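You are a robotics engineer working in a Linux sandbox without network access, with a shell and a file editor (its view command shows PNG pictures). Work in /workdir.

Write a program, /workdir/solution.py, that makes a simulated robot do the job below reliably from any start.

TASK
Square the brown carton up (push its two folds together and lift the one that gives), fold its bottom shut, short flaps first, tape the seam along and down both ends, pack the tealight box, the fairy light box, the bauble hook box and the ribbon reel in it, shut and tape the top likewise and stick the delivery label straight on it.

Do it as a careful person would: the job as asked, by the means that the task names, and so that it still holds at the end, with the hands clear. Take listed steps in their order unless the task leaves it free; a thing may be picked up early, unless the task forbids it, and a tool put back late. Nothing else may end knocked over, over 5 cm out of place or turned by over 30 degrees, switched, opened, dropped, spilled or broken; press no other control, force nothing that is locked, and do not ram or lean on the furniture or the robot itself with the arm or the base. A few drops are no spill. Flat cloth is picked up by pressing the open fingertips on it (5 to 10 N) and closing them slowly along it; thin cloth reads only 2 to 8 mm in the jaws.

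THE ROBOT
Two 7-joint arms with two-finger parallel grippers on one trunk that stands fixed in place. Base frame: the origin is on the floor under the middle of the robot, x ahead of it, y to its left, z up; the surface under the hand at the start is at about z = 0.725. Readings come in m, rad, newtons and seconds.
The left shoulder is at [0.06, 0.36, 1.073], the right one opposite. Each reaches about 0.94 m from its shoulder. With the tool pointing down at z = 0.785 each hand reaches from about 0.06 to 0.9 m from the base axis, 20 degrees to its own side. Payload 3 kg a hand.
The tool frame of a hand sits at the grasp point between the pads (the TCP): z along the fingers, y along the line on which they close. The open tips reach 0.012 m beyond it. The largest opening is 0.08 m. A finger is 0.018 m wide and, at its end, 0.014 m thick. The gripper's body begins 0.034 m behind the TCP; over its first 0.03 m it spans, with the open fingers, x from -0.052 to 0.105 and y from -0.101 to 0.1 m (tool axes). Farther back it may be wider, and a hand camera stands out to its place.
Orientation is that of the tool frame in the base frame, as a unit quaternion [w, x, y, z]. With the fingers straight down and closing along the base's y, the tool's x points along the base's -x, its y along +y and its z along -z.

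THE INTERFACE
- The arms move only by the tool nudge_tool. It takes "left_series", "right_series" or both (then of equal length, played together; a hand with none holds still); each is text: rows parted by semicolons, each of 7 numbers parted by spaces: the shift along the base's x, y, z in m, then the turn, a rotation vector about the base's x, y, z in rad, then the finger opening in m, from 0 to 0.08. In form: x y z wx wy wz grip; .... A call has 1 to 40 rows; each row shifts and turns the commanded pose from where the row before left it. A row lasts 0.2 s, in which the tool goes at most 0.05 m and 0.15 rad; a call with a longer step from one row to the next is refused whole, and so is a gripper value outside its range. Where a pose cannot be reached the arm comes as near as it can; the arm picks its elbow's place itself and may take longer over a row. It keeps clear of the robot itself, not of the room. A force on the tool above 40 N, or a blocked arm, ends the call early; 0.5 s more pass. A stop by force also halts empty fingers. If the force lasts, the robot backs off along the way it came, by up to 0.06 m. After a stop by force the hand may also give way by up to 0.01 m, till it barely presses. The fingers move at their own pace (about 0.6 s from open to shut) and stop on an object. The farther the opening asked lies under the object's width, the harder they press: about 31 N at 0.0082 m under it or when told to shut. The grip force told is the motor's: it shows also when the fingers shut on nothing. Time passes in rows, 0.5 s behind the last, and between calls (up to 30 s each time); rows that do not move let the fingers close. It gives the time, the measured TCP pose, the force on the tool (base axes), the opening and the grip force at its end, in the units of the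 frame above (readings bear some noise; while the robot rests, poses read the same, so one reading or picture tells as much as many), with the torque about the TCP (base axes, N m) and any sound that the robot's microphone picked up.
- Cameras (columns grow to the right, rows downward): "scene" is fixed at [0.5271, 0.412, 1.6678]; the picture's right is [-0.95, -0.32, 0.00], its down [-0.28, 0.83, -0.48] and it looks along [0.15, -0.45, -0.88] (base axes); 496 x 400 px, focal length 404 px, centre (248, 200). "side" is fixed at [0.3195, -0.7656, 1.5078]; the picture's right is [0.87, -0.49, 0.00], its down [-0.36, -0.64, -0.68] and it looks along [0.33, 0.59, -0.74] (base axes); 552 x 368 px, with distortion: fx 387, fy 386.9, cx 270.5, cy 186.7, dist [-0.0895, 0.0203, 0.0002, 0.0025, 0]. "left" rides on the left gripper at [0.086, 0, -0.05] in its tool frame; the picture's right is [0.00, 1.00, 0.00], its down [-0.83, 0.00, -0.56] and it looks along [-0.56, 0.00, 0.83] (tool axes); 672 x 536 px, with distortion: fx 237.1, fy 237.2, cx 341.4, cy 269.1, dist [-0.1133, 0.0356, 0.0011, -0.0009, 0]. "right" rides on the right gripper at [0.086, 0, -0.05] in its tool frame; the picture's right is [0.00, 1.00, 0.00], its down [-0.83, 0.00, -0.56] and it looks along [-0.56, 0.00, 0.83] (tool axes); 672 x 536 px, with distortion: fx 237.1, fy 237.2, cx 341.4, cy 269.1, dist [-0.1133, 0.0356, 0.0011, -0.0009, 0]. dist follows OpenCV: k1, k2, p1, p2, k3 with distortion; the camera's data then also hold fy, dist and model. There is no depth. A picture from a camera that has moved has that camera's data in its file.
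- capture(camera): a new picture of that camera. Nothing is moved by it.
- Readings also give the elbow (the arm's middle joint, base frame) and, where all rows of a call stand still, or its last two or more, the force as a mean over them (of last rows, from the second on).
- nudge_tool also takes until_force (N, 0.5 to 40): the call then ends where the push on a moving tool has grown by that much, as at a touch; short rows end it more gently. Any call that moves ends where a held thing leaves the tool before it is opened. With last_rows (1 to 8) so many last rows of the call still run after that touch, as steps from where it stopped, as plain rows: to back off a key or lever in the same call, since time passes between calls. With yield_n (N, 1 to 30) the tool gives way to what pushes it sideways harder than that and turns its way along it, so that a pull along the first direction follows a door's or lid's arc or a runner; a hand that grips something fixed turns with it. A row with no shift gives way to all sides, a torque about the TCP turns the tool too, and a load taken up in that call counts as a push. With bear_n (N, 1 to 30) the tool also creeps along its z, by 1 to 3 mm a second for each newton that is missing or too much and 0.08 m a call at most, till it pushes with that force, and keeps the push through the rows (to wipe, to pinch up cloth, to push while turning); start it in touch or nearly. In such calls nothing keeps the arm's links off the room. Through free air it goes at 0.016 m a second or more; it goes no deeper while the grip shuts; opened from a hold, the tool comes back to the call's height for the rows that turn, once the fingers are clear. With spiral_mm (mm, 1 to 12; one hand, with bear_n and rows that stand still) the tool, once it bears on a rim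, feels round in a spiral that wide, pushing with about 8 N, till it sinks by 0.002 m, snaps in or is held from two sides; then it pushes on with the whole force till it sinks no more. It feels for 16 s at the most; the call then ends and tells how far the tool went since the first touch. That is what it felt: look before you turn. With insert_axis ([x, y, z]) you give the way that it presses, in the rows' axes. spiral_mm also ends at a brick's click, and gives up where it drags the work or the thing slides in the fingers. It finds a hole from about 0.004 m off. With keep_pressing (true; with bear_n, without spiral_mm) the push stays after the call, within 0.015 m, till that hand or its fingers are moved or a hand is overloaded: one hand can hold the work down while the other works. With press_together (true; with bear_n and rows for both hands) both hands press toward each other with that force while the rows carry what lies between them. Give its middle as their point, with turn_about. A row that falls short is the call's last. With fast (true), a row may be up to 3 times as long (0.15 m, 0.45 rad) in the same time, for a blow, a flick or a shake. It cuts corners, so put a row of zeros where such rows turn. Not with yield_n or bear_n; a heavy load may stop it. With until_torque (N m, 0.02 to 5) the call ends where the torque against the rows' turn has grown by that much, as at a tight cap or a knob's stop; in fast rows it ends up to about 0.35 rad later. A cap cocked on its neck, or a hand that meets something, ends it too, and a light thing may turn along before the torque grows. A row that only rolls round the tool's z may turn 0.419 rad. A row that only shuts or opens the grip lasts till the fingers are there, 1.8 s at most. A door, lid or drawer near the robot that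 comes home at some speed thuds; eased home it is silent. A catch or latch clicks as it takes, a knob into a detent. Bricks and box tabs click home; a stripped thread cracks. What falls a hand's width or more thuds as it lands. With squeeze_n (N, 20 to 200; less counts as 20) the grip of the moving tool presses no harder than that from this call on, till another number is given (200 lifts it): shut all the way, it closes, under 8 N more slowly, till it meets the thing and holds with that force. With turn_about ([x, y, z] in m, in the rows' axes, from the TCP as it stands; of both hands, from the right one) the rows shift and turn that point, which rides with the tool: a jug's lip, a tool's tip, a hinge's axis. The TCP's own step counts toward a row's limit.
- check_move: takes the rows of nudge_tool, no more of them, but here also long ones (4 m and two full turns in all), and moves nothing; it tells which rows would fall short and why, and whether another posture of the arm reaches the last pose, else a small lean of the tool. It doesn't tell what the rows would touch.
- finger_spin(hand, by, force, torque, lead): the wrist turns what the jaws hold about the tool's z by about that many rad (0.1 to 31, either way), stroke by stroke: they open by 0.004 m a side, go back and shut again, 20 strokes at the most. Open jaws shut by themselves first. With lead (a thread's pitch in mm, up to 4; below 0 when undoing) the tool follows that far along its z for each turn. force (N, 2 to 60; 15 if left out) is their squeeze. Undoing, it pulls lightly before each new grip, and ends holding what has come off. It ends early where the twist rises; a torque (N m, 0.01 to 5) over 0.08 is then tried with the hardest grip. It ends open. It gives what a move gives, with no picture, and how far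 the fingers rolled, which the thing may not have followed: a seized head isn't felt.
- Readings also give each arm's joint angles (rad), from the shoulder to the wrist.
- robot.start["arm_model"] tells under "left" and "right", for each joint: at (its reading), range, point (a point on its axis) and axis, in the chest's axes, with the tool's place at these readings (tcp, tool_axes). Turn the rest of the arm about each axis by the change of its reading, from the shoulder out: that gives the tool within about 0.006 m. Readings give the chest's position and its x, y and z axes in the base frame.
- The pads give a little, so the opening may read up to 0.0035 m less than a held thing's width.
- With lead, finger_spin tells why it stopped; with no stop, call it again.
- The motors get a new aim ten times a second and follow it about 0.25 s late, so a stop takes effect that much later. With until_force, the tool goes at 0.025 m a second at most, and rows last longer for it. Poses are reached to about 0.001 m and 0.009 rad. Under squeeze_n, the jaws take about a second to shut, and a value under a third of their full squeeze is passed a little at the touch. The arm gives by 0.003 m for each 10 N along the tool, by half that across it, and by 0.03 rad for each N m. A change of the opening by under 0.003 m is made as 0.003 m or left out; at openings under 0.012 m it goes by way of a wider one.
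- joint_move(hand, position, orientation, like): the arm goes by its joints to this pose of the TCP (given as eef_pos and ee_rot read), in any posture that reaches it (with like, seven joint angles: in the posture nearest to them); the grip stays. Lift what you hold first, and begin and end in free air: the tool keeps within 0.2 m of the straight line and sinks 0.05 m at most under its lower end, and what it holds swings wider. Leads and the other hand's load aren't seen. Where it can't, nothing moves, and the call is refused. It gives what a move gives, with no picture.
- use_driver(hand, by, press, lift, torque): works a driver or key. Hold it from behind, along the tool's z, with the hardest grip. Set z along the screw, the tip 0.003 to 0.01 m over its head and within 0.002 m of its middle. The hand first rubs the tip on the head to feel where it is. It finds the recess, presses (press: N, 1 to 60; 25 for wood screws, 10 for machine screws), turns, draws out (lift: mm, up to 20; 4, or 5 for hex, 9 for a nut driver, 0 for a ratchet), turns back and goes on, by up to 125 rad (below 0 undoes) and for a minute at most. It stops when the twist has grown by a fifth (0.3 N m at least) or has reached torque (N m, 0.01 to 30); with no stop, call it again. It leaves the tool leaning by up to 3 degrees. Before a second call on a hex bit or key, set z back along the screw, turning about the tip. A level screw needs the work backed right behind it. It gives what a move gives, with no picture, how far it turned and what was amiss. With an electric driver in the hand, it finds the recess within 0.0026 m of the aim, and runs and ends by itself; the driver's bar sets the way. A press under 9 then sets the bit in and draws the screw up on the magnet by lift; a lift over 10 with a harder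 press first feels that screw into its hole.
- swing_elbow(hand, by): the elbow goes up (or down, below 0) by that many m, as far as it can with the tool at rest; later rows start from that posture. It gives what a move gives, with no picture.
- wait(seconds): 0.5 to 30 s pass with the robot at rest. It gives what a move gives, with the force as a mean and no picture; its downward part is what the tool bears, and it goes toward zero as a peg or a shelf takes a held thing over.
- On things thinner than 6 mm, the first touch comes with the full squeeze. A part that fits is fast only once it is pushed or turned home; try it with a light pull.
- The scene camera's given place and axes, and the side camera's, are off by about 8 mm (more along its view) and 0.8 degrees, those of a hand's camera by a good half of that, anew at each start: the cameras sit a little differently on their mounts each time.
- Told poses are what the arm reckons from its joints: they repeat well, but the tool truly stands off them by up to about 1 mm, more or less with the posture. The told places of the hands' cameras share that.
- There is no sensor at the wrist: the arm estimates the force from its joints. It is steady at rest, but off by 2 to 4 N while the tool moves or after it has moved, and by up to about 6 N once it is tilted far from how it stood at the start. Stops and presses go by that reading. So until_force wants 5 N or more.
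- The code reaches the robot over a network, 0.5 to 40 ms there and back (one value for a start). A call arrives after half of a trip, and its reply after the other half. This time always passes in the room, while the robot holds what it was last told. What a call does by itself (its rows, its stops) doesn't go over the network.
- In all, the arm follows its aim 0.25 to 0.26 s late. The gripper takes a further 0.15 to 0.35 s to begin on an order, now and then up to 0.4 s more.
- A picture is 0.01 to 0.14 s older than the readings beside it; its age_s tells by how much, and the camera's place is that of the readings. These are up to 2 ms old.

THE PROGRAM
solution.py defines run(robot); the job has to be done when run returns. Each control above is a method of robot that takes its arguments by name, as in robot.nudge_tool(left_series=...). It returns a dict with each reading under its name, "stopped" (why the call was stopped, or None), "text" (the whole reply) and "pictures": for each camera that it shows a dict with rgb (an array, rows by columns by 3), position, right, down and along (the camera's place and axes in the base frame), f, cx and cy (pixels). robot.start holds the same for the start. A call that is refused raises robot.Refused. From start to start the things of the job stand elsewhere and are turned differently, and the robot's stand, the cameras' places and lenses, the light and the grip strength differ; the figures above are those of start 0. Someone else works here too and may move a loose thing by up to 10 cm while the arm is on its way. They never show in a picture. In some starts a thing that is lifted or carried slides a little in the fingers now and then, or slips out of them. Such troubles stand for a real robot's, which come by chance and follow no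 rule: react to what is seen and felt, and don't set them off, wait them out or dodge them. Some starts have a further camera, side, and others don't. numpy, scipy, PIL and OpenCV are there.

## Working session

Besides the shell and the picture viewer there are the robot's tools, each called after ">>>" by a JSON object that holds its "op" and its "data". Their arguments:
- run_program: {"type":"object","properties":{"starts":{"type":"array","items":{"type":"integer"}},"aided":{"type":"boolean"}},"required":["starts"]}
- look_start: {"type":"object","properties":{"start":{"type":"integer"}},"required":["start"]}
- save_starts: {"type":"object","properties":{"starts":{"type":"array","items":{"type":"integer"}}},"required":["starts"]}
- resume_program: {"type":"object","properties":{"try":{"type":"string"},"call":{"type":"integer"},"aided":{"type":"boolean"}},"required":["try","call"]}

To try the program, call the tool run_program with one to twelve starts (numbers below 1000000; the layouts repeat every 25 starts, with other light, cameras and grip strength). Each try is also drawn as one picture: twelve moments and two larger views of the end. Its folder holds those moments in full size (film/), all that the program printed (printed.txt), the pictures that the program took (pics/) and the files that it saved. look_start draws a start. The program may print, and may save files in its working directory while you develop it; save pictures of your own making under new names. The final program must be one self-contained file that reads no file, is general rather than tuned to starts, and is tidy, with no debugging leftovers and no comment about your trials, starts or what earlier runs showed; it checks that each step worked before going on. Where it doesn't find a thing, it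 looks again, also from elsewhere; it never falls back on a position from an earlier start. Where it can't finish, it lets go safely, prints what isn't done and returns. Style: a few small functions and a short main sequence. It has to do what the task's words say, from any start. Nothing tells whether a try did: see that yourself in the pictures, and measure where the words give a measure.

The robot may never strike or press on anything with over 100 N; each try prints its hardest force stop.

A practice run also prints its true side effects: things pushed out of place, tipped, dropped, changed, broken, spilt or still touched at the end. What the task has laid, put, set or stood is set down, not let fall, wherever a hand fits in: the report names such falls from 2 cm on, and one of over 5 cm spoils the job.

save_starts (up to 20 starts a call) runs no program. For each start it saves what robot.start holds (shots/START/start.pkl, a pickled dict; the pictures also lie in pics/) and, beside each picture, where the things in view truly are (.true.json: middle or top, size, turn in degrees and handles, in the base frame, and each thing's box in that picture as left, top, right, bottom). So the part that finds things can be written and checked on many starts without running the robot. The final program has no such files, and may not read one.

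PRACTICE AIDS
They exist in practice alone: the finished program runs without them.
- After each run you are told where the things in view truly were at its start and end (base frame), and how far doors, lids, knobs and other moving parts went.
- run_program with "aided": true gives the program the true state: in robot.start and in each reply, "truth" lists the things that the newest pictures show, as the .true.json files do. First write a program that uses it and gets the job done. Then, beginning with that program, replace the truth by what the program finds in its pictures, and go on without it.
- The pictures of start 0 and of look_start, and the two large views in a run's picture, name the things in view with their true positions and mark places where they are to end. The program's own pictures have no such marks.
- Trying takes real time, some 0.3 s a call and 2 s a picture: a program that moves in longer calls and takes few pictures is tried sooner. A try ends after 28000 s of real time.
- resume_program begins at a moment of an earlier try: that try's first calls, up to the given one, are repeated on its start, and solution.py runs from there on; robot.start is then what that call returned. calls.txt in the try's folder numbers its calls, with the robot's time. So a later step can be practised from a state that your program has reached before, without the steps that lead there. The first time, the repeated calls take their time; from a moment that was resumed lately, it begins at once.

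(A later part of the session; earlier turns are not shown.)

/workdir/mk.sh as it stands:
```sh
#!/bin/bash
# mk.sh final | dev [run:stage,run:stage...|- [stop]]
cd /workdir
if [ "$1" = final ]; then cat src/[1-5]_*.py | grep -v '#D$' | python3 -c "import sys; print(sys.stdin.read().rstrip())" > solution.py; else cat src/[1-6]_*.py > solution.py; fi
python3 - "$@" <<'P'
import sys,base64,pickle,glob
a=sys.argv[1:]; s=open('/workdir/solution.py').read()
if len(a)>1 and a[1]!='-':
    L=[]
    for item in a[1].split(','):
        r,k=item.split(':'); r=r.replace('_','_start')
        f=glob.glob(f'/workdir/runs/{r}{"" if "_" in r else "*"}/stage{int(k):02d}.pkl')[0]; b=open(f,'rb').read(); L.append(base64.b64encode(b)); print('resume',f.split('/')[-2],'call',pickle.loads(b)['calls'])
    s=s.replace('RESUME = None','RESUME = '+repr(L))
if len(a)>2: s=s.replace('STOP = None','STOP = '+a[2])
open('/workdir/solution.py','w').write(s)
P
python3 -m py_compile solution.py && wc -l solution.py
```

```bash
cd /workdir; rm -rf src_068; cp -r src src_068; ./mk.sh dev
```

```text
1921 solution.py
```

>>> {"op": "run_program", "data": {"starts": [164,165,166,167,168,169,170,171,172,173,175,176], "aided": true}}

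```text
start 164: the program ran to its end; ended at 880 s after 441 calls; force stops 1, the hardest at 40 N; side effects: none; picture: runs/068_start164/film.png
truly, at the start (base frame, m): brown carton middle [0.68, -0.015, 0.727], turned -92.0 degrees; tealight box middle [0.601, 0.18, 0.743], turned 62.0 degrees; brown carton inside top [0.636, -0.013, 0.803], turned -92.0 degrees; fairy light box middle [0.87, 0.187, 0.745], turned 168.0 degrees; bauble hook box middle [0.864, 0.006, 0.737], turned 7.0 degrees; ribbon reel middle [0.748, 0.189, 0.74], turned 165.0 degrees; delivery label middle [0.909, -0.592, 0.8], turned -87.0 degrees; brown carton back wall middle [0.675, -0.165, 0.736], turned to 178.0 degrees (shut 90.0, open 0.0); brown carton back bottom flap middle [0.586, -0.161, 0.736], turned to 0.0 degrees (shut 90.0, open 0.0); brown carton back top flap middle [0.764, -0.168, 0.736], turned to 0.0 degrees (shut 90.0, open 0.0); wooden gift tray middle [0.706, 0.69, 0.74], turned -90.0 degrees; red tape gun middle [0.822, -0.441, 0.754], turned 2.0 degrees; brown carton front bottom flap middle [0.591, -0.012, 0.727], turned to 0.0 degrees (shut 90.0, open 0.0); brown carton left wall middle [0.681, 0.02, 0.733], turned to 2.0 degrees (shut 90.0, open 0.0); brown carton front top flap middle [0.769, -0.018, 0.727], turned to 0.0 degrees (shut 90.0, open 0.0); brown carton left bottom flap middle [0.596, 0.023, 0.733], turned to 0.0 degrees (shut 90.0, open 0.0)
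truly, at the end (base frame, m): brown carton middle [0.653, -0.057, 0.777], turned -10.0 degrees; tealight box middle [0.669, -0.139, 0.749], turned 75.0 degrees; brown carton inside top [0.639, -0.133, 0.733], turned -10.0 degrees; fairy light box middle [0.608, -0.132, 0.752], turned -96.0 degrees; bauble hook box middle [0.652, -0.099, 0.781], turned 82.0 degrees; ribbon reel middle [0.64, -0.166, 0.784], turned -176.0 degrees; delivery label middle [0.63, -0.1, 0.83], turned -100.0 degrees; red tape gun middle [0.823, -0.441, 0.754], turned 2.0 degrees; brown carton back top flap middle [0.639, -0.172, 0.828], turned to 90.1 degrees (shut 90.0, open 0.0); brown carton back wall middle [0.632, -0.21, 0.777], turned to 92.4 degrees (shut 90.0, open 0.0); brown carton right top flap middle [0.715, -0.148, 0.824], turned to 89.9 degrees (shut 90.0, open 0.0); label feeder middle [0.935, -0.591, 0.762], turned -87.0 degrees; wooden gift tray middle [0.706, 0.69, 0.74], turned -90.0 degrees
truly, parts that move: brown carton back wall turns from 90 (shut) to 0 (open) degrees: 178 at the start, 45 to 178 on the way, 92.4 at the end; brown carton back bottom flap turns from 90 (shut) to 0 (open) degrees: 0 at the start, -98.8 to 90.3 on the way, 90 at the end; brown carton back top flap turns from 90 (shut) to 0 (open) degrees: 0 at the start, -99.5 to 90.3 on the way, 90.1 at the end; brown carton front bottom flap turns from 90 (shut) to 0 (open) degrees: 0 at the start, -99.6 to 90.3 on the way, 90 at the end; brown carton left wall turns from 90 (shut) to 0 (open) degrees: 2 at the start, 2 to 135 on the way, 87.6 at the end; brown carton front top flap turns from 90 (shut) to 0 (open) degrees: 0 at the start, -98.9 to 90.3 on the way, 90.2 at the end; brown carton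 left bottom flap turns from 90 (shut) to 0 (open) degrees: 0 at the start, 0 to 104.4 on the way, 89.7 at the end; brown carton left top flap turns from 90 (shut) to 0 (open) degrees: 0 at the start, -83.8 to 102.2 on the way, 89.9 at the end
Trouble: stopped in row 1 (right hand): the force on the tool passed its limit at 40 N (the readings are from

start 165: the program ran to its end; ended at 505 s after 298 calls; force stops 0; side effects: none; picture: runs/068_start165/film.png
truly, at the start (base frame, m): brown carton middle [0.689, -0.057, 0.727], turned -70.0 degrees; tealight box middle [0.642, 0.266, 0.743], turned -41.0 degrees; brown carton inside top [0.647, -0.072, 0.803], turned -70.0 degrees; fairy light box middle [0.821, 0.32, 0.745], turned 35.0 degrees; bauble hook box middle [0.715, 0.142, 0.737], turned 117.0 degrees; ribbon reel middle [0.939, 0.248, 0.74], turned 80.0 degrees; delivery label middle [0.8, -0.617, 0.8], turned -117.0 degrees; brown carton back bottom flap middle [0.656, -0.228, 0.736], turned to 0.0 degrees (shut 90.0, open 0.0); brown carton front bottom flap middle [0.605, -0.087, 0.727], turned to 0.0 degrees (shut 90.0, open 0.0); brown carton left bottom flap middle [0.597, -0.052, 0.733], turned to 0.0 degrees (shut 90.0, open 0.0); brown carton back wall middle [0.739, -0.198, 0.736], turned to 178.0 degrees (shut 90.0, open 0.0); brown carton left wall middle [0.677, -0.024, 0.733], turned to 2.0 degrees (shut 90.0, open 0.0); brown carton back top flap middle [0.823, -0.168, 0.736], turned to 0.0 degrees (shut 90.0, open 0.0); brown carton front top flap middle [0.772, -0.027, 0.727], turned to 0.0 degrees (shut 90.0, open 0.0); brown carton left top flap middle [0.757, 0.005, 0.733], turned to 0.0 degrees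 (shut 90.0, open 0.0); red tape gun middle [0.754, -0.448, 0.754], turned -6.0 degrees
truly, at the end (base frame, m): brown carton middle [0.666, 0.0, 0.739], turned -97.0 degrees; tealight box middle [0.642, 0.266, 0.743], turned -41.0 degrees; brown carton inside top [0.621, -0.003, 0.816], turned -97.0 degrees; fairy light box middle [0.821, 0.32, 0.745], turned 35.0 degrees; bauble hook box middle [0.715, 0.142, 0.737], turned 117.0 degrees; ribbon reel middle [0.72, 0.34, 0.74], turned -1.0 degrees; delivery label middle [0.8, -0.617, 0.8], turned -117.0 degrees; red tape gun middle [0.754, -0.448, 0.754], turned -6.0 degrees; label feeder middle [0.823, -0.628, 0.762], turned -117.0 degrees; brown carton left bottom flap middle [0.589, 0.072, 0.813], turned to 0.0 degrees (shut 90.0, open 0.0); brown carton left wall middle [0.673, 0.062, 0.813], turned to 57.0 degrees (shut 90.0, open 0.0); brown carton right wall middle [0.647, -0.158, 0.785], turned to 57.0 degrees (shut 90.0, open 0.0); brown carton right top flap middle [0.731, -0.168, 0.785], turned to 0.1 degrees (shut 90.0, open 0.0); wooden gift tray middle [0.756, 0.69, 0.74], turned -90.0 degrees
truly, parts that move: brown carton back bottom flap turns from 90 (shut) to 0 (open) degrees: 0 at the start, 0 to 0 on the way, 0 at the end; brown carton front bottom flap turns from 90 (shut) to 0 (open) degrees: 0 at the start, 0 to 0.1 on the way, 0.1 at the end; brown carton left bottom flap turns from 90 (shut) to 0 (open) degrees: 0 at the start, 0 to 0 on the way, 0 at the end; brown carton back wall turns from 90 (shut) to 0 (open) degrees: 178 at the start, 45 to 178 on the way, 123 at the end; brown carton left wall turns from 90 (shut) to 0 (open) degrees: 2 at the start, 2 to 135 on the way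, 57 at the end; brown carton back top flap turns from 90 (shut) to 0 (open) degrees: 0 at the start, 0 to 0 on the way, 0 at the end; brown carton front top flap turns from 90 (shut) to 0 (open) degrees: 0 at the start, 0 to 0.1 on the way, 0.1 at the end; brown carton left top flap turns from 90 (shut) to 0 (open) degrees: 0 at the start, 0 to 0 on the way, 0 at the end
Trouble: the carton is not where it was
Trouble: the carton is not found
Trouble: the carton is not found
Trouble: the carton is not found
Trouble: the carton is not found
Trouble: the carton is not found
Trouble: the carton is not found
Trouble: the carton is not found
Trouble: the carton is not found
Trouble: the carton is not found
Not done square the carton up

start 166: the program ran to its end; ended at 844 s after 420 calls; force stops 0; side effects: none; picture: runs/068_start166/film.png
truly, at the start (base frame, m): brown carton middle [0.666, -0.1, 0.727], turned -74.0 degrees; tealight box middle [0.606, 0.101, 0.743], turned -28.0 degrees; brown carton inside top [0.623, -0.112, 0.803], turned -74.0 degrees; fairy light box middle [0.705, 0.231, 0.745], turned 105.0 degrees; bauble hook box middle [0.588, 0.266, 0.737], turned 30.0 degrees; ribbon reel middle [0.793, 0.113, 0.74], turned 152.0 degrees; delivery label middle [0.832, -0.663, 0.8], turned -69.0 degrees; brown carton back bottom flap middle [0.621, -0.268, 0.736], turned to 0.0 degrees (shut 90.0, open 0.0); brown carton back wall middle [0.707, -0.244, 0.736], turned to 178.0 degrees (shut 90.0, open 0.0); brown carton front bottom flap middle [0.581, -0.124, 0.727], turned to 0.0 degrees (shut 90.0, open 0.0); red tape gun middle [0.698, -0.454, 0.754], turned 2.0 degrees; brown carton left bottom flap middle [0.575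, -0.089, 0.733], turned to 0.0 degrees (shut 90.0, open 0.0); brown carton back top flap middle [0.792, -0.22, 0.736], turned to 0.0 degrees (shut 90.0, open 0.0); brown carton left wall middle [0.657, -0.066, 0.733], turned to 2.0 degrees (shut 90.0, open 0.0); brown carton left top flap middle [0.739, -0.043, 0.733], turned to 0.0 degrees (shut 90.0, open 0.0); brown carton front top flap middle [0.752, -0.076, 0.727], turned to 0.0 degrees (shut 90.0, open 0.0)
truly, at the end (base frame, m): brown carton middle [0.652, -0.057, 0.777], turned -9.0 degrees; brown carton inside top [0.64, -0.133, 0.733], turned -9.0 degrees; delivery label middle [0.63, -0.101, 0.83], turned -99.0 degrees; red tape gun middle [0.698, -0.454, 0.754], turned 2.0 degrees; label feeder middle [0.856, -0.654, 0.762], turned -69.0 degrees; brown carton back top flap middle [0.639, -0.172, 0.828], turned to 90.1 degrees (shut 90.0, open 0.0); wooden gift tray middle [0.706, 0.64, 0.74], turned -90.0 degrees; brown carton back wall middle [0.633, -0.209, 0.777], turned to 92.3 degrees (shut 90.0, open 0.0); brown carton right top flap middle [0.715, -0.147, 0.824], turned to 89.9 degrees (shut 90.0, open 0.0)
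truly, parts that move: brown carton back bottom flap turns from 90 (shut) to 0 (open) degrees: 0 at the start, -99.5 to 90.3 on the way, 90 at the end; brown carton back wall turns from 90 (shut) to 0 (open) degrees: 178 at the start, 45 to 178 on the way, 92.3 at the end; brown carton front bottom flap turns from 90 (shut) to 0 (open) degrees: 0 at the start, -98.5 to 90.3 on the way, 90 at the end; brown carton left bottom flap turns from 90 (shut) to 0 (open) degrees: 0 at the start, 0 to 104.9 on the way, 89.7 at the end; brown carton back top flap turns from 90 (shut) to 0 (open) degrees: 0 at the start, -99.5 to 90.3 on the way, 90.1 at the end; brown carton left wall turns from 90 (shut) to 0 (open) degrees: 2 at the start, 2 to 135 on the way, 87.7 at the end; brown carton left top flap turns from 90 (shut) to 0 (open) degrees: 0 at the start, -84.2 to 102.2 on the way, 89.9 at the end; brown carton front top flap turns from 90 (shut) to 0 (open) degrees: 0 at the start, -98.8 to 90.3 on the way, 90.2 at the end
Trouble: the tealight box has been moved

start 167: the program ran to its end; ended at 811 s after 398 calls; force stops 0; side effects: none; picture: runs/068_start167/film.png
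truly, at the start (base frame, m): brown carton middle [0.654, -0.071, 0.727], turned -82.0 degrees; tealight box middle [0.686, 0.255, 0.743], turned -172.0 degrees; brown carton inside top [0.609, -0.078, 0.803], turned -82.0 degrees; fairy light box middle [0.867, 0.334, 0.745], turned -11.0 degrees; bauble hook box middle [0.922, 0.177, 0.737], turned 25.0 degrees; ribbon reel middle [0.759, 0.137, 0.74], turned -106.0 degrees; delivery label middle [0.889, -0.619, 0.8], turned -105.0 degrees; brown carton back bottom flap middle [0.588, -0.232, 0.736], turned to 0.0 degrees (shut 90.0, open 0.0); brown carton back wall middle [0.675, -0.219, 0.736], turned to 178.0 degrees (shut 90.0, open 0.0); brown carton front bottom flap middle [0.566, -0.084, 0.727], turned to 0.0 degrees (shut 90.0, open 0.0); brown carton left bottom flap middle [0.564, -0.049, 0.733], turned to 0.0 degrees (shut 90.0, open 0.0); brown carton back top flap middle [0.763, -0.206, 0.736], turned to 0.0 degrees (shut 90.0, open 0.0); brown carton left wall middle [0.648, -0.036, 0.733], turned to 2.0 degrees (shut 90.0, open 0.0); brown carton front top flap middle [0.741, -0.058, 0.727], turned to 0.0 degrees (shut 90.0, open 0.0); brown carton left top flap middle [0.732, -0.024, 0.733], turned to 0.0 degrees (shut 90.0, open 0.0); red tape gun middle [0.827, -0.434, 0.754], turned 2.0 degrees
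truly, at the end (base frame, m): brown carton middle [0.645, -0.062, 0.777], turned -5.0 degrees; tealight box middle [0.665, -0.142, 0.749], turned -99.0 degrees; brown carton inside top [0.638, -0.138, 0.733], turned -5.0 degrees; fairy light box middle [0.605, -0.14, 0.752], turned 91.0 degrees; bauble hook box middle [0.646, -0.102, 0.781], turned 86.0 degrees; ribbon reel middle [0.637, -0.172, 0.784], turned -81.0 degrees; delivery label middle [0.626, -0.109, 0.83], turned -96.0 degrees; red tape gun middle [0.826, -0.433, 0.754], turned 2.0 degrees; brown carton back top flap middle [0.635, -0.177, 0.828], turned to 90.0 degrees (shut 90.0, open 0.0); brown carton back wall middle [0.631, -0.215, 0.777], turned to 90.1 degrees (shut 90.0, open 0.0); label feeder middle [0.914, -0.625, 0.762], turned -105.0 degrees; brown carton right top flap middle [0.712, -0.145, 0.824], turned to 89.9 degrees (shut 90.0, open 0.0); brown carton left top flap middle [0.565, -0.132, 0.824], turned to 89.9 degrees (shut 90.0, open 0.0); wooden gift tray middle [0.756, 0.69, 0.74], turned -90.0 degrees
truly, parts that move: brown carton back bottom flap turns from 90 (shut) to 0 (open) degrees: 0 at the start, -98.8 to 90.3 on the way, 90 at the end; brown carton back wall turns from 90 (shut) to 0 (open) degrees: 178 at the start, 45 to 178 on the way, 90.1 at the end; brown carton front bottom flap turns from 90 (shut) to 0 (open) degrees: 0 at the start, -98.6 to 90.3 on the way, 90 at the end; brown carton left bottom flap turns from 90 (shut) to 0 (open) degrees: 0 at the start, 0 to 103.4 on the way, 89.7 at the end; brown carton back top flap turns from 90 (shut) to 0 (open) degrees: 0 at the start, -99.5 to 90.3 on the way, 90 at the end; brown carton left wall turns from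 90 (shut) to 0 (open) degrees: 2 at the start, 2 to 135 on the way, 89.9 at the end; brown carton front top flap turns from 90 (shut) to 0 (open) degrees: 0 at the start, -98.6 to 90.3 on the way, 90.2 at the end; brown carton left top flap turns from 90 (shut) to 0 (open) degrees: 0 at the start, -84.4 to 102 on the way, 89.9 at the end

start 168: the program ran to its end; ended at 803 s after 397 calls; force stops 0; side effects: none; picture: runs/068_start168/film.png
truly, at the start (base frame, m): brown carton middle [0.701, -0.12, 0.727], turned -90.0 degrees; tealight box middle [0.569, 0.19, 0.743], turned 88.0 degrees; brown carton inside top [0.656, -0.12, 0.803], turned -90.0 degrees; fairy light box middle [0.695, 0.219, 0.745], turned -19.0 degrees; bauble hook box middle [0.781, 0.293, 0.737], turned -85.0 degrees; ribbon reel middle [0.818, 0.058, 0.74], turned 21.0 degrees; delivery label middle [0.801, -0.645, 0.8], turned -90.0 degrees; brown carton back bottom flap middle [0.612, -0.27, 0.736], turned to 0.0 degrees (shut 90.0, open 0.0); brown carton right bottom flap middle [0.616, -0.305, 0.729], turned to -0.0 degrees (shut 90.0, open 0.0); brown carton back wall middle [0.701, -0.27, 0.736], turned to 178.0 degrees (shut 90.0, open 0.0); brown carton right wall middle [0.701, -0.305, 0.729], turned to 2.0 degrees (shut 90.0, open 0.0); brown carton front bottom flap middle [0.612, -0.12, 0.727], turned to 0.0 degrees (shut 90.0, open 0.0); brown carton left bottom flap middle [0.616, -0.085, 0.733], turned to 0.0 degrees (shut 90.0, open 0.0); brown carton back top flap middle [0.79, -0.27, 0.736], turned to 0.0 degrees (shut 90.0, open 0.0); brown carton right top flap middle [0.786, -0.305, 0.729], turned to -0.0 degrees (shut 90.0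, open 0.0); red tape gun middle [0.725, -0.483, 0.754], turned 5.0 degrees
truly, at the end (base frame, m): brown carton middle [0.65, -0.061, 0.777], turned -6.0 degrees; tealight box middle [0.669, -0.141, 0.749], turned -102.0 degrees; brown carton inside top [0.642, -0.138, 0.733], turned -6.0 degrees; fairy light box middle [0.61, -0.136, 0.752], turned 88.0 degrees; ribbon reel middle [0.64, -0.171, 0.784], turned 105.0 degrees; delivery label middle [0.628, -0.105, 0.83], turned -97.0 degrees; red tape gun middle [0.724, -0.484, 0.754], turned 5.0 degrees; label feeder middle [0.827, -0.645, 0.762], turned -90.0 degrees; brown carton back top flap middle [0.638, -0.176, 0.828], turned to 90.1 degrees (shut 90.0, open 0.0); brown carton back wall middle [0.634, -0.214, 0.777], turned to 90.4 degrees (shut 90.0, open 0.0); wooden gift tray middle [0.706, 0.64, 0.74], turned -90.0 degrees; brown carton right top flap middle [0.715, -0.146, 0.824], turned to 89.9 degrees (shut 90.0, open 0.0); brown carton left top flap middle [0.569, -0.129, 0.824], turned to 89.9 degrees (shut 90.0, open 0.0)
truly, parts that move: brown carton back bottom flap turns from 90 (shut) to 0 (open) degrees: 0 at the start, -98.4 to 90.3 on the way, 90 at the end; brown carton right bottom flap turns from 90 (shut) to 0 (open) degrees: -0 at the start, -0 to 104.3 on the way, 89.7 at the end; brown carton back wall turns from 90 (shut) to 0 (open) degrees: 178 at the start, 45 to 178 on the way, 90.4 at the end; brown carton right wall turns from 90 (shut) to 0 (open) degrees: 2 at the start, 2 to 135 on the way, 89.6 at the end; brown carton front bottom flap turns from 90 (shut) to 0 (open) degrees: 0 at the start, -98.8 to 90.3 on the way, 90 at the end; brown carton left bottom flap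 turns from 90 (shut) to 0 (open) degrees: 0 at the start, 0 to 103.3 on the way, 89.7 at the end; brown carton back top flap turns from 90 (shut) to 0 (open) degrees: 0 at the start, -99 to 90.3 on the way, 90.1 at the end; brown carton right top flap turns from 90 (shut) to 0 (open) degrees: -0 at the start, -84.7 to 107.9 on the way, 89.9 at the end

start 169: the program ran to its end; ended at 884 s after 438 calls; force stops 0; side effects: none; picture: runs/068_start169/film.png
truly, at the start (base frame, m): brown carton middle [0.717, -0.11, 0.727], turned -75.0 degrees; tealight box middle [0.686, 0.099, 0.743], turned 149.0 degrees; brown carton inside top [0.674, -0.121, 0.803], turned -75.0 degrees; fairy light box middle [0.874, 0.072, 0.745], turned 130.0 degrees; bauble hook box middle [0.718, 0.227, 0.737], turned 42.0 degrees; ribbon reel middle [0.876, 0.268, 0.74], turned 176.0 degrees; delivery label middle [0.787, -0.698, 0.8], turned -71.0 degrees; brown carton back bottom flap middle [0.669, -0.277, 0.736], turned to 0.0 degrees (shut 90.0, open 0.0); brown carton back wall middle [0.755, -0.255, 0.736], turned to 178.0 degrees (shut 90.0, open 0.0); brown carton left wall middle [0.708, -0.076, 0.733], turned to 2.0 degrees (shut 90.0, open 0.0); brown carton left bottom flap middle [0.626, -0.097, 0.733], turned to 0.0 degrees (shut 90.0, open 0.0); brown carton left top flap middle [0.791, -0.054, 0.733], turned to 0.0 degrees (shut 90.0, open 0.0); brown carton front bottom flap middle [0.631, -0.132, 0.727], turned to 0.0 degrees (shut 90.0, open 0.0); brown carton front top flap middle [0.803, -0.087, 0.727], turned to 0.0 degrees (shut 90.0, open 0.0); brown carton back top flap middle [0.841, -0.232, 0.736], turned to 0.0 degrees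 (shut 90.0, open 0.0); red tape gun middle [0.857, -0.488, 0.754], turned 8.0 degrees
truly, at the end (base frame, m): brown carton middle [0.649, -0.059, 0.777], turned -9.0 degrees; tealight box middle [0.668, -0.139, 0.749], turned -103.0 degrees; brown carton inside top [0.638, -0.135, 0.733], turned -9.0 degrees; fairy light box middle [0.606, -0.134, 0.752], turned -93.0 degrees; bauble hook box middle [0.648, -0.099, 0.781], turned 83.0 degrees; ribbon reel middle [0.636, -0.17, 0.784], turned 98.0 degrees; delivery label middle [0.625, -0.101, 0.83], turned -99.0 degrees; red tape gun middle [0.822, -0.488, 0.754], turned 8.0 degrees; label feeder middle [0.811, -0.689, 0.762], turned -71.0 degrees; brown carton back top flap middle [0.635, -0.173, 0.828], turned to 90.0 degrees (shut 90.0, open 0.0); brown carton back wall middle [0.629, -0.211, 0.777], turned to 91.0 degrees (shut 90.0, open 0.0); wooden gift tray middle [0.706, 0.64, 0.74], turned -90.0 degrees; brown carton right top flap middle [0.712, -0.146, 0.824], turned to 89.9 degrees (shut 90.0, open 0.0)
truly, parts that move: brown carton back bottom flap turns from 90 (shut) to 0 (open) degrees: 0 at the start, -98.4 to 90.3 on the way, 90 at the end; brown carton back wall turns from 90 (shut) to 0 (open) degrees: 178 at the start, 45 to 178 on the way, 91 at the end; brown carton left wall turns from 90 (shut) to 0 (open) degrees: 2 at the start, 2 to 135 on the way, 89 at the end; brown carton left bottom flap turns from 90 (shut) to 0 (open) degrees: 0 at the start, 0 to 104.4 on the way, 89.7 at the end; brown carton left top flap turns from 90 (shut) to 0 (open) degrees: 0 at the start, -85.1 to 104.5 on the way, 89.9 at the end; brown carton front bottom flap turns from 90 (shut) to 0 (open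) degrees: 0 at the start, -99.7 to 90.3 on the way, 90 at the end; brown carton front top flap turns from 90 (shut) to 0 (open) degrees: 0 at the start, -99 to 90.3 on the way, 90.2 at the end; brown carton back top flap turns from 90 (shut) to 0 (open) degrees: 0 at the start, -99.2 to 90.3 on the way, 90 at the end
Trouble: the tealight box has been moved

start 170: the program ran to its end; ended at 858 s after 437 calls; force stops 0; side effects: none; picture: runs/068_start170/film.png
truly, at the start (base frame, m): brown carton middle [0.706, -0.155, 0.727], turned -115.0 degrees; tealight box middle [0.781, 0.068, 0.743], turned -92.0 degrees; brown carton inside top [0.665, -0.136, 0.803], turned -115.0 degrees; fairy light box middle [0.741, 0.218, 0.745], turned -150.0 degrees; bauble hook box middle [0.608, 0.073, 0.737], turned 55.0 degrees; ribbon reel middle [0.861, 0.239, 0.74], turned 118.0 degrees; delivery label middle [0.858, -0.663, 0.8], turned -94.0 degrees; brown carton back bottom flap middle [0.562, -0.254, 0.736], turned to 0.0 degrees (shut 90.0, open 0.0); brown carton right bottom flap middle [0.551, -0.288, 0.729], turned to -0.0 degrees (shut 90.0, open 0.0); brown carton back wall middle [0.643, -0.291, 0.736], turned to 178.0 degrees (shut 90.0, open 0.0); brown carton right wall middle [0.629, -0.323, 0.729], turned to 2.0 degrees (shut 90.0, open 0.0); brown carton front bottom flap middle [0.625, -0.118, 0.727], turned to 0.0 degrees (shut 90.0, open 0.0); brown carton back top flap middle [0.724, -0.328, 0.736], turned to 0.0 degrees (shut 90.0, open 0.0); brown carton left bottom flap middle [0.643, -0.088, 0.733], turned to 0.0 degrees (shut 90.0, open 0.0); brown carton left wall middle [0.72, -0.123, 0.733], turned to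 2.0 degrees (shut 90.0, open 0.0); brown carton front top flap middle [0.786, -0.192, 0.727], turned to 0.0 degrees (shut 90.0, open 0.0)
truly, at the end (base frame, m): brown carton middle [0.649, -0.058, 0.777], turned -8.0 degrees; tealight box middle [0.666, -0.138, 0.749], turned 78.0 degrees; brown carton inside top [0.638, -0.134, 0.733], turned -8.0 degrees; fairy light box middle [0.608, -0.133, 0.752], turned -94.0 degrees; bauble hook box middle [0.647, -0.098, 0.781], turned 83.0 degrees; ribbon reel middle [0.636, -0.168, 0.784], turned 42.0 degrees; delivery label middle [0.626, -0.101, 0.83], turned -98.0 degrees; red tape gun middle [0.799, -0.454, 0.754], turned -1.0 degrees; brown carton back top flap middle [0.635, -0.172, 0.828], turned to 90.0 degrees (shut 90.0, open 0.0); wooden gift tray middle [0.706, 0.64, 0.74], turned -90.0 degrees; brown carton back wall middle [0.63, -0.21, 0.777], turned to 90.8 degrees (shut 90.0, open 0.0); label feeder middle [0.884, -0.665, 0.762], turned -94.0 degrees; brown carton right top flap middle [0.712, -0.144, 0.824], turned to 89.9 degrees (shut 90.0, open 0.0); brown carton left top flap middle [0.566, -0.124, 0.824], turned to 89.9 degrees (shut 90.0, open 0.0)
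truly, parts that move: brown carton back bottom flap turns from 90 (shut) to 0 (open) degrees: 0 at the start, -98.9 to 90.3 on the way, 90 at the end; brown carton right bottom flap turns from 90 (shut) to 0 (open) degrees: -0 at the start, -0 to 104.1 on the way, 89.7 at the end; brown carton back wall turns from 90 (shut) to 0 (open) degrees: 178 at the start, 45 to 178 on the way, 90.8 at the end; brown carton right wall turns from 90 (shut) to 0 (open) degrees: 2 at the start, 2 to 135 on the way, 89.2 at the end; brown carton front bottom flap turns from 90 (shut) to 0 (open) degrees: 0 at the start, -99 to 90.3 on the way, 90 at the end; brown carton back top flap turns from 90 (shut) to 0 (open) degrees: 0 at the start, -99.4 to 90.3 on the way, 90 at the end; brown carton left bottom flap turns from 90 (shut) to 0 (open) degrees: 0 at the start, 0 to 104.5 on the way, 89.7 at the end; brown carton left wall turns from 90 (shut) to 0 (open) degrees: 2 at the start, 2 to 135 on the way, 89.2 at the end
Trouble: the tealight box has been moved

start 171: the program ran to its end; ended at 863 s after 437 calls; force stops 0; side effects: none; picture: runs/068_start171/film.png
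truly, at the start (base frame, m): brown carton middle [0.658, -0.14, 0.727], turned -75.0 degrees; tealight box middle [0.625, 0.186, 0.743], turned 171.0 degrees; brown carton inside top [0.615, -0.151, 0.803], turned -75.0 degrees; fairy light box middle [0.662, 0.087, 0.745], turned -53.0 degrees; bauble hook box middle [0.815, 0.001, 0.737], turned -107.0 degrees; ribbon reel middle [0.774, 0.181, 0.74], turned -128.0 degrees; delivery label middle [0.712, -0.706, 0.8], turned -71.0 degrees; brown carton back bottom flap middle [0.61, -0.308, 0.736], turned to 0.0 degrees (shut 90.0, open 0.0); brown carton back wall middle [0.696, -0.285, 0.736], turned to 178.0 degrees (shut 90.0, open 0.0); brown carton front bottom flap middle [0.572, -0.163, 0.727], turned to 0.0 degrees (shut 90.0, open 0.0); red tape gun middle [0.711, -0.482, 0.754], turned 26.0 degrees; brown carton left bottom flap middle [0.567, -0.128, 0.733], turned to 0.0 degrees (shut 90.0, open 0.0); brown carton back top flap middle [0.782, -0.263, 0.736], turned to 0.0 degrees (shut 90.0, open 0.0); brown carton left wall middle [0.649, -0.106, 0.733], turned to 2.0 degrees (shut 90.0, open 0.0); brown carton left top flap middle [0.731, -0.085, 0.733], turned to 0.0 degrees (shut 90.0, open 0.0); brown carton front top flap middle [0.744, -0.118, 0.727], turned to 0.0 degrees (shut 90.0, open 0.0)
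truly, at the end (base frame, m): brown carton middle [0.648, -0.065, 0.777], turned -7.0 degrees; tealight box middle [0.667, -0.144, 0.749], turned -99.0 degrees; brown carton inside top [0.639, -0.141, 0.733], turned -7.0 degrees; fairy light box middle [0.606, -0.144, 0.752], turned 89.0 degrees; bauble hook box middle [0.645, -0.106, 0.781], turned -96.0 degrees; ribbon reel middle [0.636, -0.176, 0.784], turned -123.0 degrees; delivery label middle [0.624, -0.111, 0.83], turned -97.0 degrees; red tape gun middle [0.711, -0.48, 0.754], turned 25.0 degrees; label feeder middle [0.736, -0.697, 0.762], turned -71.0 degrees; brown carton back top flap middle [0.635, -0.18, 0.828], turned to 90.1 degrees (shut 90.0, open 0.0); brown carton back wall middle [0.631, -0.218, 0.777], turned to 90.6 degrees (shut 90.0, open 0.0); wooden gift tray middle [0.706, 0.64, 0.74], turned -90.0 degrees; brown carton right top flap middle [0.712, -0.15, 0.824], turned to 89.9 degrees (shut 90.0, open 0.0); brown carton left top flap middle [0.566, -0.132, 0.824], turned to 89.9 degrees (shut 90.0, open 0.0)
truly, parts that move: brown carton back bottom flap turns from 90 (shut) to 0 (open) degrees: 0 at the start, -98.2 to 90.3 on the way, 90 at the end; brown carton back wall turns from 90 (shut) to 0 (open) degrees: 178 at the start, 45 to 178 on the way, 90.6 at the end; brown carton front bottom flap turns from 90 (shut) to 0 (open) degrees: 0 at the start, -99.1 to 90.3 on the way, 90 at the end; brown carton left bottom flap turns from 90 (shut) to 0 (open) degrees: 0 at the start, 0 to 103.8 on the way, 89.7 at the end; brown carton back top flap turns from 90 (shut) to 0 (open) degrees: 0 at the start, -98.5 to 90.3 on the way, 90.1 at the end; brown carton left wall turns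 from 90 (shut) to 0 (open) degrees: 2 at the start, 2 to 135 on the way, 89.4 at the end; brown carton left top flap turns from 90 (shut) to 0 (open) degrees: 0 at the start, -83.6 to 102.6 on the way, 89.9 at the end; brown carton front top flap turns from 90 (shut) to 0 (open) degrees: 0 at the start, -99 to 90.3 on the way, 90.2 at the end
Trouble: a thing has slipped from the hand

start 172: the program ran to its end; ended at 1198 s after 565 calls; force stops 0; side effects: none; picture: runs/068_start172/film.png
truly, at the start (base frame, m): brown carton middle [0.719, -0.097, 0.727], turned -90.0 degrees; tealight box middle [0.639, 0.17, 0.743], turned 5.0 degrees; brown carton inside top [0.675, -0.097, 0.803], turned -90.0 degrees; fairy light box middle [0.721, 0.093, 0.745], turned 3.0 degrees; bauble hook box middle [0.902, 0.09, 0.737], turned 151.0 degrees; ribbon reel middle [0.601, 0.064, 0.74], turned -159.0 degrees; delivery label middle [0.798, -0.657, 0.8], turned -101.0 degrees; brown carton back bottom flap middle [0.631, -0.247, 0.736], turned to 0.0 degrees (shut 90.0, open 0.0); brown carton right bottom flap middle [0.635, -0.282, 0.729], turned to -0.0 degrees (shut 90.0, open 0.0); brown carton back wall middle [0.72, -0.247, 0.736], turned to 178.0 degrees (shut 90.0, open 0.0); brown carton left bottom flap middle [0.634, -0.062, 0.733], turned to 0.0 degrees (shut 90.0, open 0.0); brown carton front bottom flap middle [0.631, -0.097, 0.727], turned to 0.0 degrees (shut 90.0, open 0.0); brown carton left wall middle [0.719, -0.062, 0.733], turned to 2.0 degrees (shut 90.0, open 0.0); brown carton left top flap middle [0.804, -0.061, 0.733], turned to 0.0 degrees (shut 90.0, open 0.0); brown carton back top flap middle [0.809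, -0.246, 0.736], turned to 0.0 degrees (shut 90.0, open 0.0); red tape gun middle [0.757, -0.479, 0.754], turned 0.0 degrees
truly, at the end (base frame, m): brown carton middle [0.653, -0.064, 0.777], turned -6.0 degrees; tealight box middle [0.673, -0.143, 0.749], turned 79.0 degrees; brown carton inside top [0.644, -0.14, 0.733], turned -6.0 degrees; fairy light box middle [0.61, -0.14, 0.752], turned -92.0 degrees; bauble hook box middle [0.649, -0.104, 0.781], turned -96.0 degrees; ribbon reel middle [0.642, -0.173, 0.784], turned -74.0 degrees; delivery label middle [0.629, -0.108, 0.83], turned -97.0 degrees; red tape gun middle [0.757, -0.479, 0.754], turned -1.0 degrees; label feeder middle [0.824, -0.662, 0.762], turned -101.0 degrees; brown carton back top flap middle [0.64, -0.178, 0.828], turned to 90.0 degrees (shut 90.0, open 0.0); brown carton back wall middle [0.636, -0.216, 0.777], turned to 90.1 degrees (shut 90.0, open 0.0); wooden gift tray middle [0.706, 0.64, 0.74], turned -90.0 degrees; brown carton right top flap middle [0.717, -0.148, 0.824], turned to 89.9 degrees (shut 90.0, open 0.0); brown carton left top flap middle [0.571, -0.132, 0.824], turned to 89.9 degrees (shut 90.0, open 0.0)
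truly, parts that move: brown carton back bottom flap turns from 90 (shut) to 0 (open) degrees: 0 at the start, -98.8 to 90.3 on the way, 90 at the end; brown carton right bottom flap turns from 90 (shut) to 0 (open) degrees: -0 at the start, -0 to 104.9 on the way, 89.7 at the end; brown carton back wall turns from 90 (shut) to 0 (open) degrees: 178 at the start, 45 to 178 on the way, 90.1 at the end; brown carton left bottom flap turns from 90 (shut) to 0 (open) degrees: 0 at the start, 0 to 103.8 on the way, 89.7 at the end; brown carton front bottom flap turns from 90 (shut) to 0 (open) degrees: 0 at the start, -99.1 to 90.3 on the way, 90 at the end; brown carton left wall turns from 90 (shut) to 0 (open) degrees: 2 at the start, 2 to 135 on the way, 89.9 at the end; brown carton left top flap turns from 90 (shut) to 0 (open) degrees: 0 at the start, -85.1 to 101.7 on the way, 89.9 at the end; brown carton back top flap turns from 90 (shut) to 0 (open) degrees: 0 at the start, -98.2 to 90.3 on the way, 90 at the end
Trouble: a thing has slipped from the hand
Trouble: a thing has slipped from the hand

start 173: the program ran to its end; ended at 831 s after 411 calls; force stops 0; side effects: none; picture: runs/068_start173/film.png
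truly, at the start (base frame, m): brown carton middle [0.696, -0.049, 0.727], turned -75.0 degrees; tealight box middle [0.69, 0.162, 0.743], turned -128.0 degrees; brown carton inside top [0.653, -0.061, 0.803], turned -75.0 degrees; fairy light box middle [0.903, 0.326, 0.745], turned -43.0 degrees; bauble hook box middle [0.845, 0.205, 0.737], turned -99.0 degrees; ribbon reel middle [0.756, 0.33, 0.74], turned -84.0 degrees; delivery label middle [0.734, -0.639, 0.8], turned -78.0 degrees; brown carton back bottom flap middle [0.649, -0.217, 0.736], turned to 0.0 degrees (shut 90.0, open 0.0); brown carton back wall middle [0.735, -0.194, 0.736], turned to 178.0 degrees (shut 90.0, open 0.0); brown carton front bottom flap middle [0.61, -0.072, 0.727], turned to 0.0 degrees (shut 90.0, open 0.0); brown carton left bottom flap middle [0.605, -0.037, 0.733], turned to 0.0 degrees (shut 90.0, open 0.0); brown carton left wall middle [0.687, -0.016, 0.733], turned to 2.0 degrees (shut 90.0, open 0.0); red tape gun middle [0.788, -0.423, 0.754], turned 16.0 degrees; brown carton left top flap middle [0.77, 0.006, 0.733], turned to 0.0 degrees (shut 90.0, open 0.0); brown carton back top flap middle [0.82, -0.172, 0.736], turned to 0.0 degrees (shut 90.0, open 0.0); brown carton front top flap middle [0.782, -0.027, 0.727], turned to 0.0 degrees (shut 90.0, open 0.0)
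truly, at the end (base frame, m): brown carton middle [0.647, -0.061, 0.777], turned -8.0 degrees; tealight box middle [0.663, -0.139, 0.749], turned -101.0 degrees; brown carton inside top [0.637, -0.137, 0.733], turned -8.0 degrees; fairy light box middle [0.602, -0.14, 0.752], turned 87.0 degrees; bauble hook box middle [0.646, -0.102, 0.781], turned -96.0 degrees; ribbon reel middle [0.633, -0.17, 0.784], turned -41.0 degrees; delivery label middle [0.621, -0.104, 0.83], turned -98.0 degrees; label feeder middle [0.76, -0.634, 0.762], turned -78.0 degrees; red tape gun middle [0.792, -0.424, 0.754], turned 14.0 degrees; brown carton back top flap middle [0.631, -0.175, 0.828], turned to 90.1 degrees (shut 90.0, open 0.0); brown carton back wall middle [0.626, -0.213, 0.777], turned to 90.1 degrees (shut 90.0, open 0.0); brown carton right top flap middle [0.71, -0.147, 0.824], turned to 89.9 degrees (shut 90.0, open 0.0); wooden gift tray middle [0.756, 0.69, 0.74], turned -90.0 degrees; brown carton left top flap middle [0.564, -0.127, 0.824], turned to 89.9 degrees (shut 90.0, open 0.0)
truly, parts that move: brown carton back bottom flap turns from 90 (shut) to 0 (open) degrees: 0 at the start, -99.3 to 90.3 on the way, 90 at the end; brown carton back wall turns from 90 (shut) to 0 (open) degrees: 178 at the start, 45 to 178 on the way, 90.1 at the end; brown carton front bottom flap turns from 90 (shut) to 0 (open) degrees: 0 at the start, -99.5 to 90.3 on the way, 90 at the end; brown carton left bottom flap turns from 90 (shut) to 0 (open) degrees: 0 at the start, 0 to 102.5 on the way, 89.7 at the end; brown carton left wall turns from 90 (shut) to 0 (open) degrees: 2 at the start, 2 to 135 on the way, 89.9 at the end; brown carton left top flap turns from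 90 (shut) to 0 (open) degrees: 0 at the start, -83.8 to 102.1 on the way, 89.9 at the end; brown carton back top flap turns from 90 (shut) to 0 (open) degrees: 0 at the start, -99.4 to 90.3 on the way, 90.1 at the end; brown carton front top flap turns from 90 (shut) to 0 (open) degrees: 0 at the start, -98.6 to 90.4 on the way, 90.2 at the end

start 175: the program ran to its end; ended at 798 s after 391 calls; force stops 0; side effects: none; picture: runs/068_start175/film.png
truly, at the start (base frame, m): brown carton middle [0.682, -0.052, 0.727], turned -72.0 degrees; tealight box middle [0.608, 0.188, 0.743], turned -115.0 degrees; brown carton inside top [0.639, -0.066, 0.803], turned -72.0 degrees; fairy light box middle [0.72, 0.163, 0.745], turned 15.0 degrees; bauble hook box middle [0.907, 0.109, 0.737], turned -79.0 degrees; ribbon reel middle [0.668, 0.32, 0.74], turned -57.0 degrees; delivery label middle [0.723, -0.574, 0.8], turned -86.0 degrees; brown carton back bottom flap middle [0.644, -0.222, 0.736], turned to 0.0 degrees (shut 90.0, open 0.0); brown carton back wall middle [0.728, -0.195, 0.736], turned to 178.0 degrees (shut 90.0, open 0.0); red tape gun middle [0.842, -0.392, 0.754], turned -12.0 degrees; brown carton back top flap middle [0.813, -0.167, 0.736], turned to 0.0 degrees (shut 90.0, open 0.0); brown carton front bottom flap middle [0.597, -0.08, 0.727], turned to 0.0 degrees (shut 90.0, open 0.0); brown carton left wall middle [0.671, -0.019, 0.733], turned to 2.0 degrees (shut 90.0, open 0.0); label feeder middle [0.749, -0.572, 0.762], turned -86.0 degrees; brown carton left bottom flap middle [0.59, -0.045, 0.733], turned to 0.0 degrees (shut 90.0, open 0.0); brown carton left top flap middle [0.752, 0.007, 0.733],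 turned to 0.0 degrees (shut 90.0, open 0.0)
truly, at the end (base frame, m): brown carton middle [0.652, -0.062, 0.777], turned -9.0 degrees; tealight box middle [0.67, -0.143, 0.749], turned -103.0 degrees; brown carton inside top [0.641, -0.138, 0.733], turned -9.0 degrees; fairy light box middle [0.61, -0.139, 0.752], turned 85.0 degrees; delivery label middle [0.627, -0.108, 0.83], turned -99.0 degrees; label feeder middle [0.749, -0.572, 0.762], turned -86.0 degrees; red tape gun middle [0.843, -0.392, 0.754], turned -12.0 degrees; brown carton back top flap middle [0.637, -0.176, 0.828], turned to 90.0 degrees (shut 90.0, open 0.0); brown carton back wall middle [0.631, -0.214, 0.777], turned to 90.7 degrees (shut 90.0, open 0.0); brown carton right top flap middle [0.714, -0.149, 0.824], turned to 89.9 degrees (shut 90.0, open 0.0); brown carton left top flap middle [0.569, -0.127, 0.824], turned to 89.9 degrees (shut 90.0, open 0.0)
truly, parts that move: brown carton back bottom flap turns from 90 (shut) to 0 (open) degrees: 0 at the start, -98.9 to 90.3 on the way, 90 at the end; brown carton back wall turns from 90 (shut) to 0 (open) degrees: 178 at the start, 45 to 178 on the way, 90.7 at the end; brown carton back top flap turns from 90 (shut) to 0 (open) degrees: 0 at the start, -98.5 to 90.3 on the way, 90 at the end; brown carton front bottom flap turns from 90 (shut) to 0 (open) degrees: 0 at the start, -99.6 to 90.3 on the way, 90 at the end; brown carton left wall turns from 90 (shut) to 0 (open) degrees: 2 at the start, 2 to 135 on the way, 89.3 at the end; brown carton left bottom flap turns from 90 (shut) to 0 (open) degrees: 0 at the start, 0 to 103.8 on the way, 89.7 at the end; brown carton left top flap turns from 90 (shut) to 0 (open) degrees: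 0 at the start, -84.6 to 103.7 on the way, 89.9 at the end; brown carton front top flap turns from 90 (shut) to 0 (open) degrees: 0 at the start, -100.5 to 90.4 on the way, 90.2 at the end

start 176: the program ran to its end; ended at 800 s after 392 calls; force stops 0; side effects: none; picture: runs/068_start176/film.png
truly, at the start (base frame, m): brown carton middle [0.718, -0.006, 0.727], turned -88.0 degrees; tealight box middle [0.834, 0.184, 0.743], turned -91.0 degrees; brown carton inside top [0.673, -0.008, 0.803], turned -88.0 degrees; fairy light box middle [0.683, 0.291, 0.745], turned -162.0 degrees; bauble hook box middle [0.808, 0.359, 0.737], turned 52.0 degrees; ribbon reel middle [0.701, 0.181, 0.74], turned 64.0 degrees; delivery label middle [0.742, -0.628, 0.8], turned -107.0 degrees; brown carton back bottom flap middle [0.633, -0.159, 0.736], turned to 0.0 degrees (shut 90.0, open 0.0); brown carton front bottom flap middle [0.629, -0.009, 0.727], turned to 0.0 degrees (shut 90.0, open 0.0); brown carton back wall middle [0.722, -0.156, 0.736], turned to 178.0 degrees (shut 90.0, open 0.0); brown carton left bottom flap middle [0.632, 0.026, 0.733], turned to 0.0 degrees (shut 90.0, open 0.0); brown carton left wall middle [0.717, 0.029, 0.733], turned to 2.0 degrees (shut 90.0, open 0.0); brown carton back top flap middle [0.811, -0.154, 0.736], turned to 0.0 degrees (shut 90.0, open 0.0); wooden gift tray middle [0.706, 0.69, 0.74], turned -90.0 degrees; red tape gun middle [0.758, -0.41, 0.754], turned 9.0 degrees; brown carton front top flap middle [0.806, -0.004, 0.727], turned to 0.0 degrees (shut 90.0, open 0.0)
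truly, at the end (base frame, m): brown carton middle [0.65, -0.06, 0.777], turned -9.0 degrees; tealight box middle [0.669, -0.14, 0.749], turned 78.0 degrees; brown carton inside top [0.639, -0.136, 0.733], turned -9.0 degrees; fairy light box middle [0.608, -0.135, 0.752], turned -93.0 degrees; bauble hook box middle [0.647, -0.1, 0.781], turned 82.0 degrees; ribbon reel middle [0.637, -0.17, 0.784], turned 145.0 degrees; delivery label middle [0.625, -0.105, 0.83], turned -99.0 degrees; label feeder middle [0.767, -0.636, 0.762], turned -107.0 degrees; red tape gun middle [0.76, -0.41, 0.754], turned 9.0 degrees; brown carton back top flap middle [0.635, -0.174, 0.828], turned to 90.0 degrees (shut 90.0, open 0.0); brown carton back wall middle [0.629, -0.212, 0.777], turned to 90.7 degrees (shut 90.0, open 0.0); brown carton right top flap middle [0.713, -0.147, 0.824], turned to 89.9 degrees (shut 90.0, open 0.0); wooden gift tray middle [0.706, 0.69, 0.74], turned -90.0 degrees; brown carton left top flap middle [0.567, -0.125, 0.824], turned to 89.9 degrees (shut 90.0, open 0.0)
truly, parts that move: brown carton back bottom flap turns from 90 (shut) to 0 (open) degrees: 0 at the start, -99 to 90.3 on the way, 90 at the end; brown carton front bottom flap turns from 90 (shut) to 0 (open) degrees: 0 at the start, -99.3 to 90.3 on the way, 90 at the end; brown carton back wall turns from 90 (shut) to 0 (open) degrees: 178 at the start, 45 to 178 on the way, 90.7 at the end; brown carton left bottom flap turns from 90 (shut) to 0 (open) degrees: 0 at the start, 0 to 104.9 on the way, 89.7 at the end; brown carton left wall turns from 90 (shut) to 0 (open) degrees: 2 at the start, 2 to 135 on the way, 89.3 at the end; brown carton back top flap turns from 90 (shut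) to 0 (open) degrees: 0 at the start, -100.2 to 90.3 on the way, 90 at the end; brown carton front top flap turns from 90 (shut) to 0 (open) degrees: 0 at the start, -98.6 to 90.3 on the way, 90.2 at the end; brown carton right bottom flap turns from 90 (shut) to 0 (open) degrees: -0 at the start, -0 to 104.2 on the way, 89.7 at the end
```

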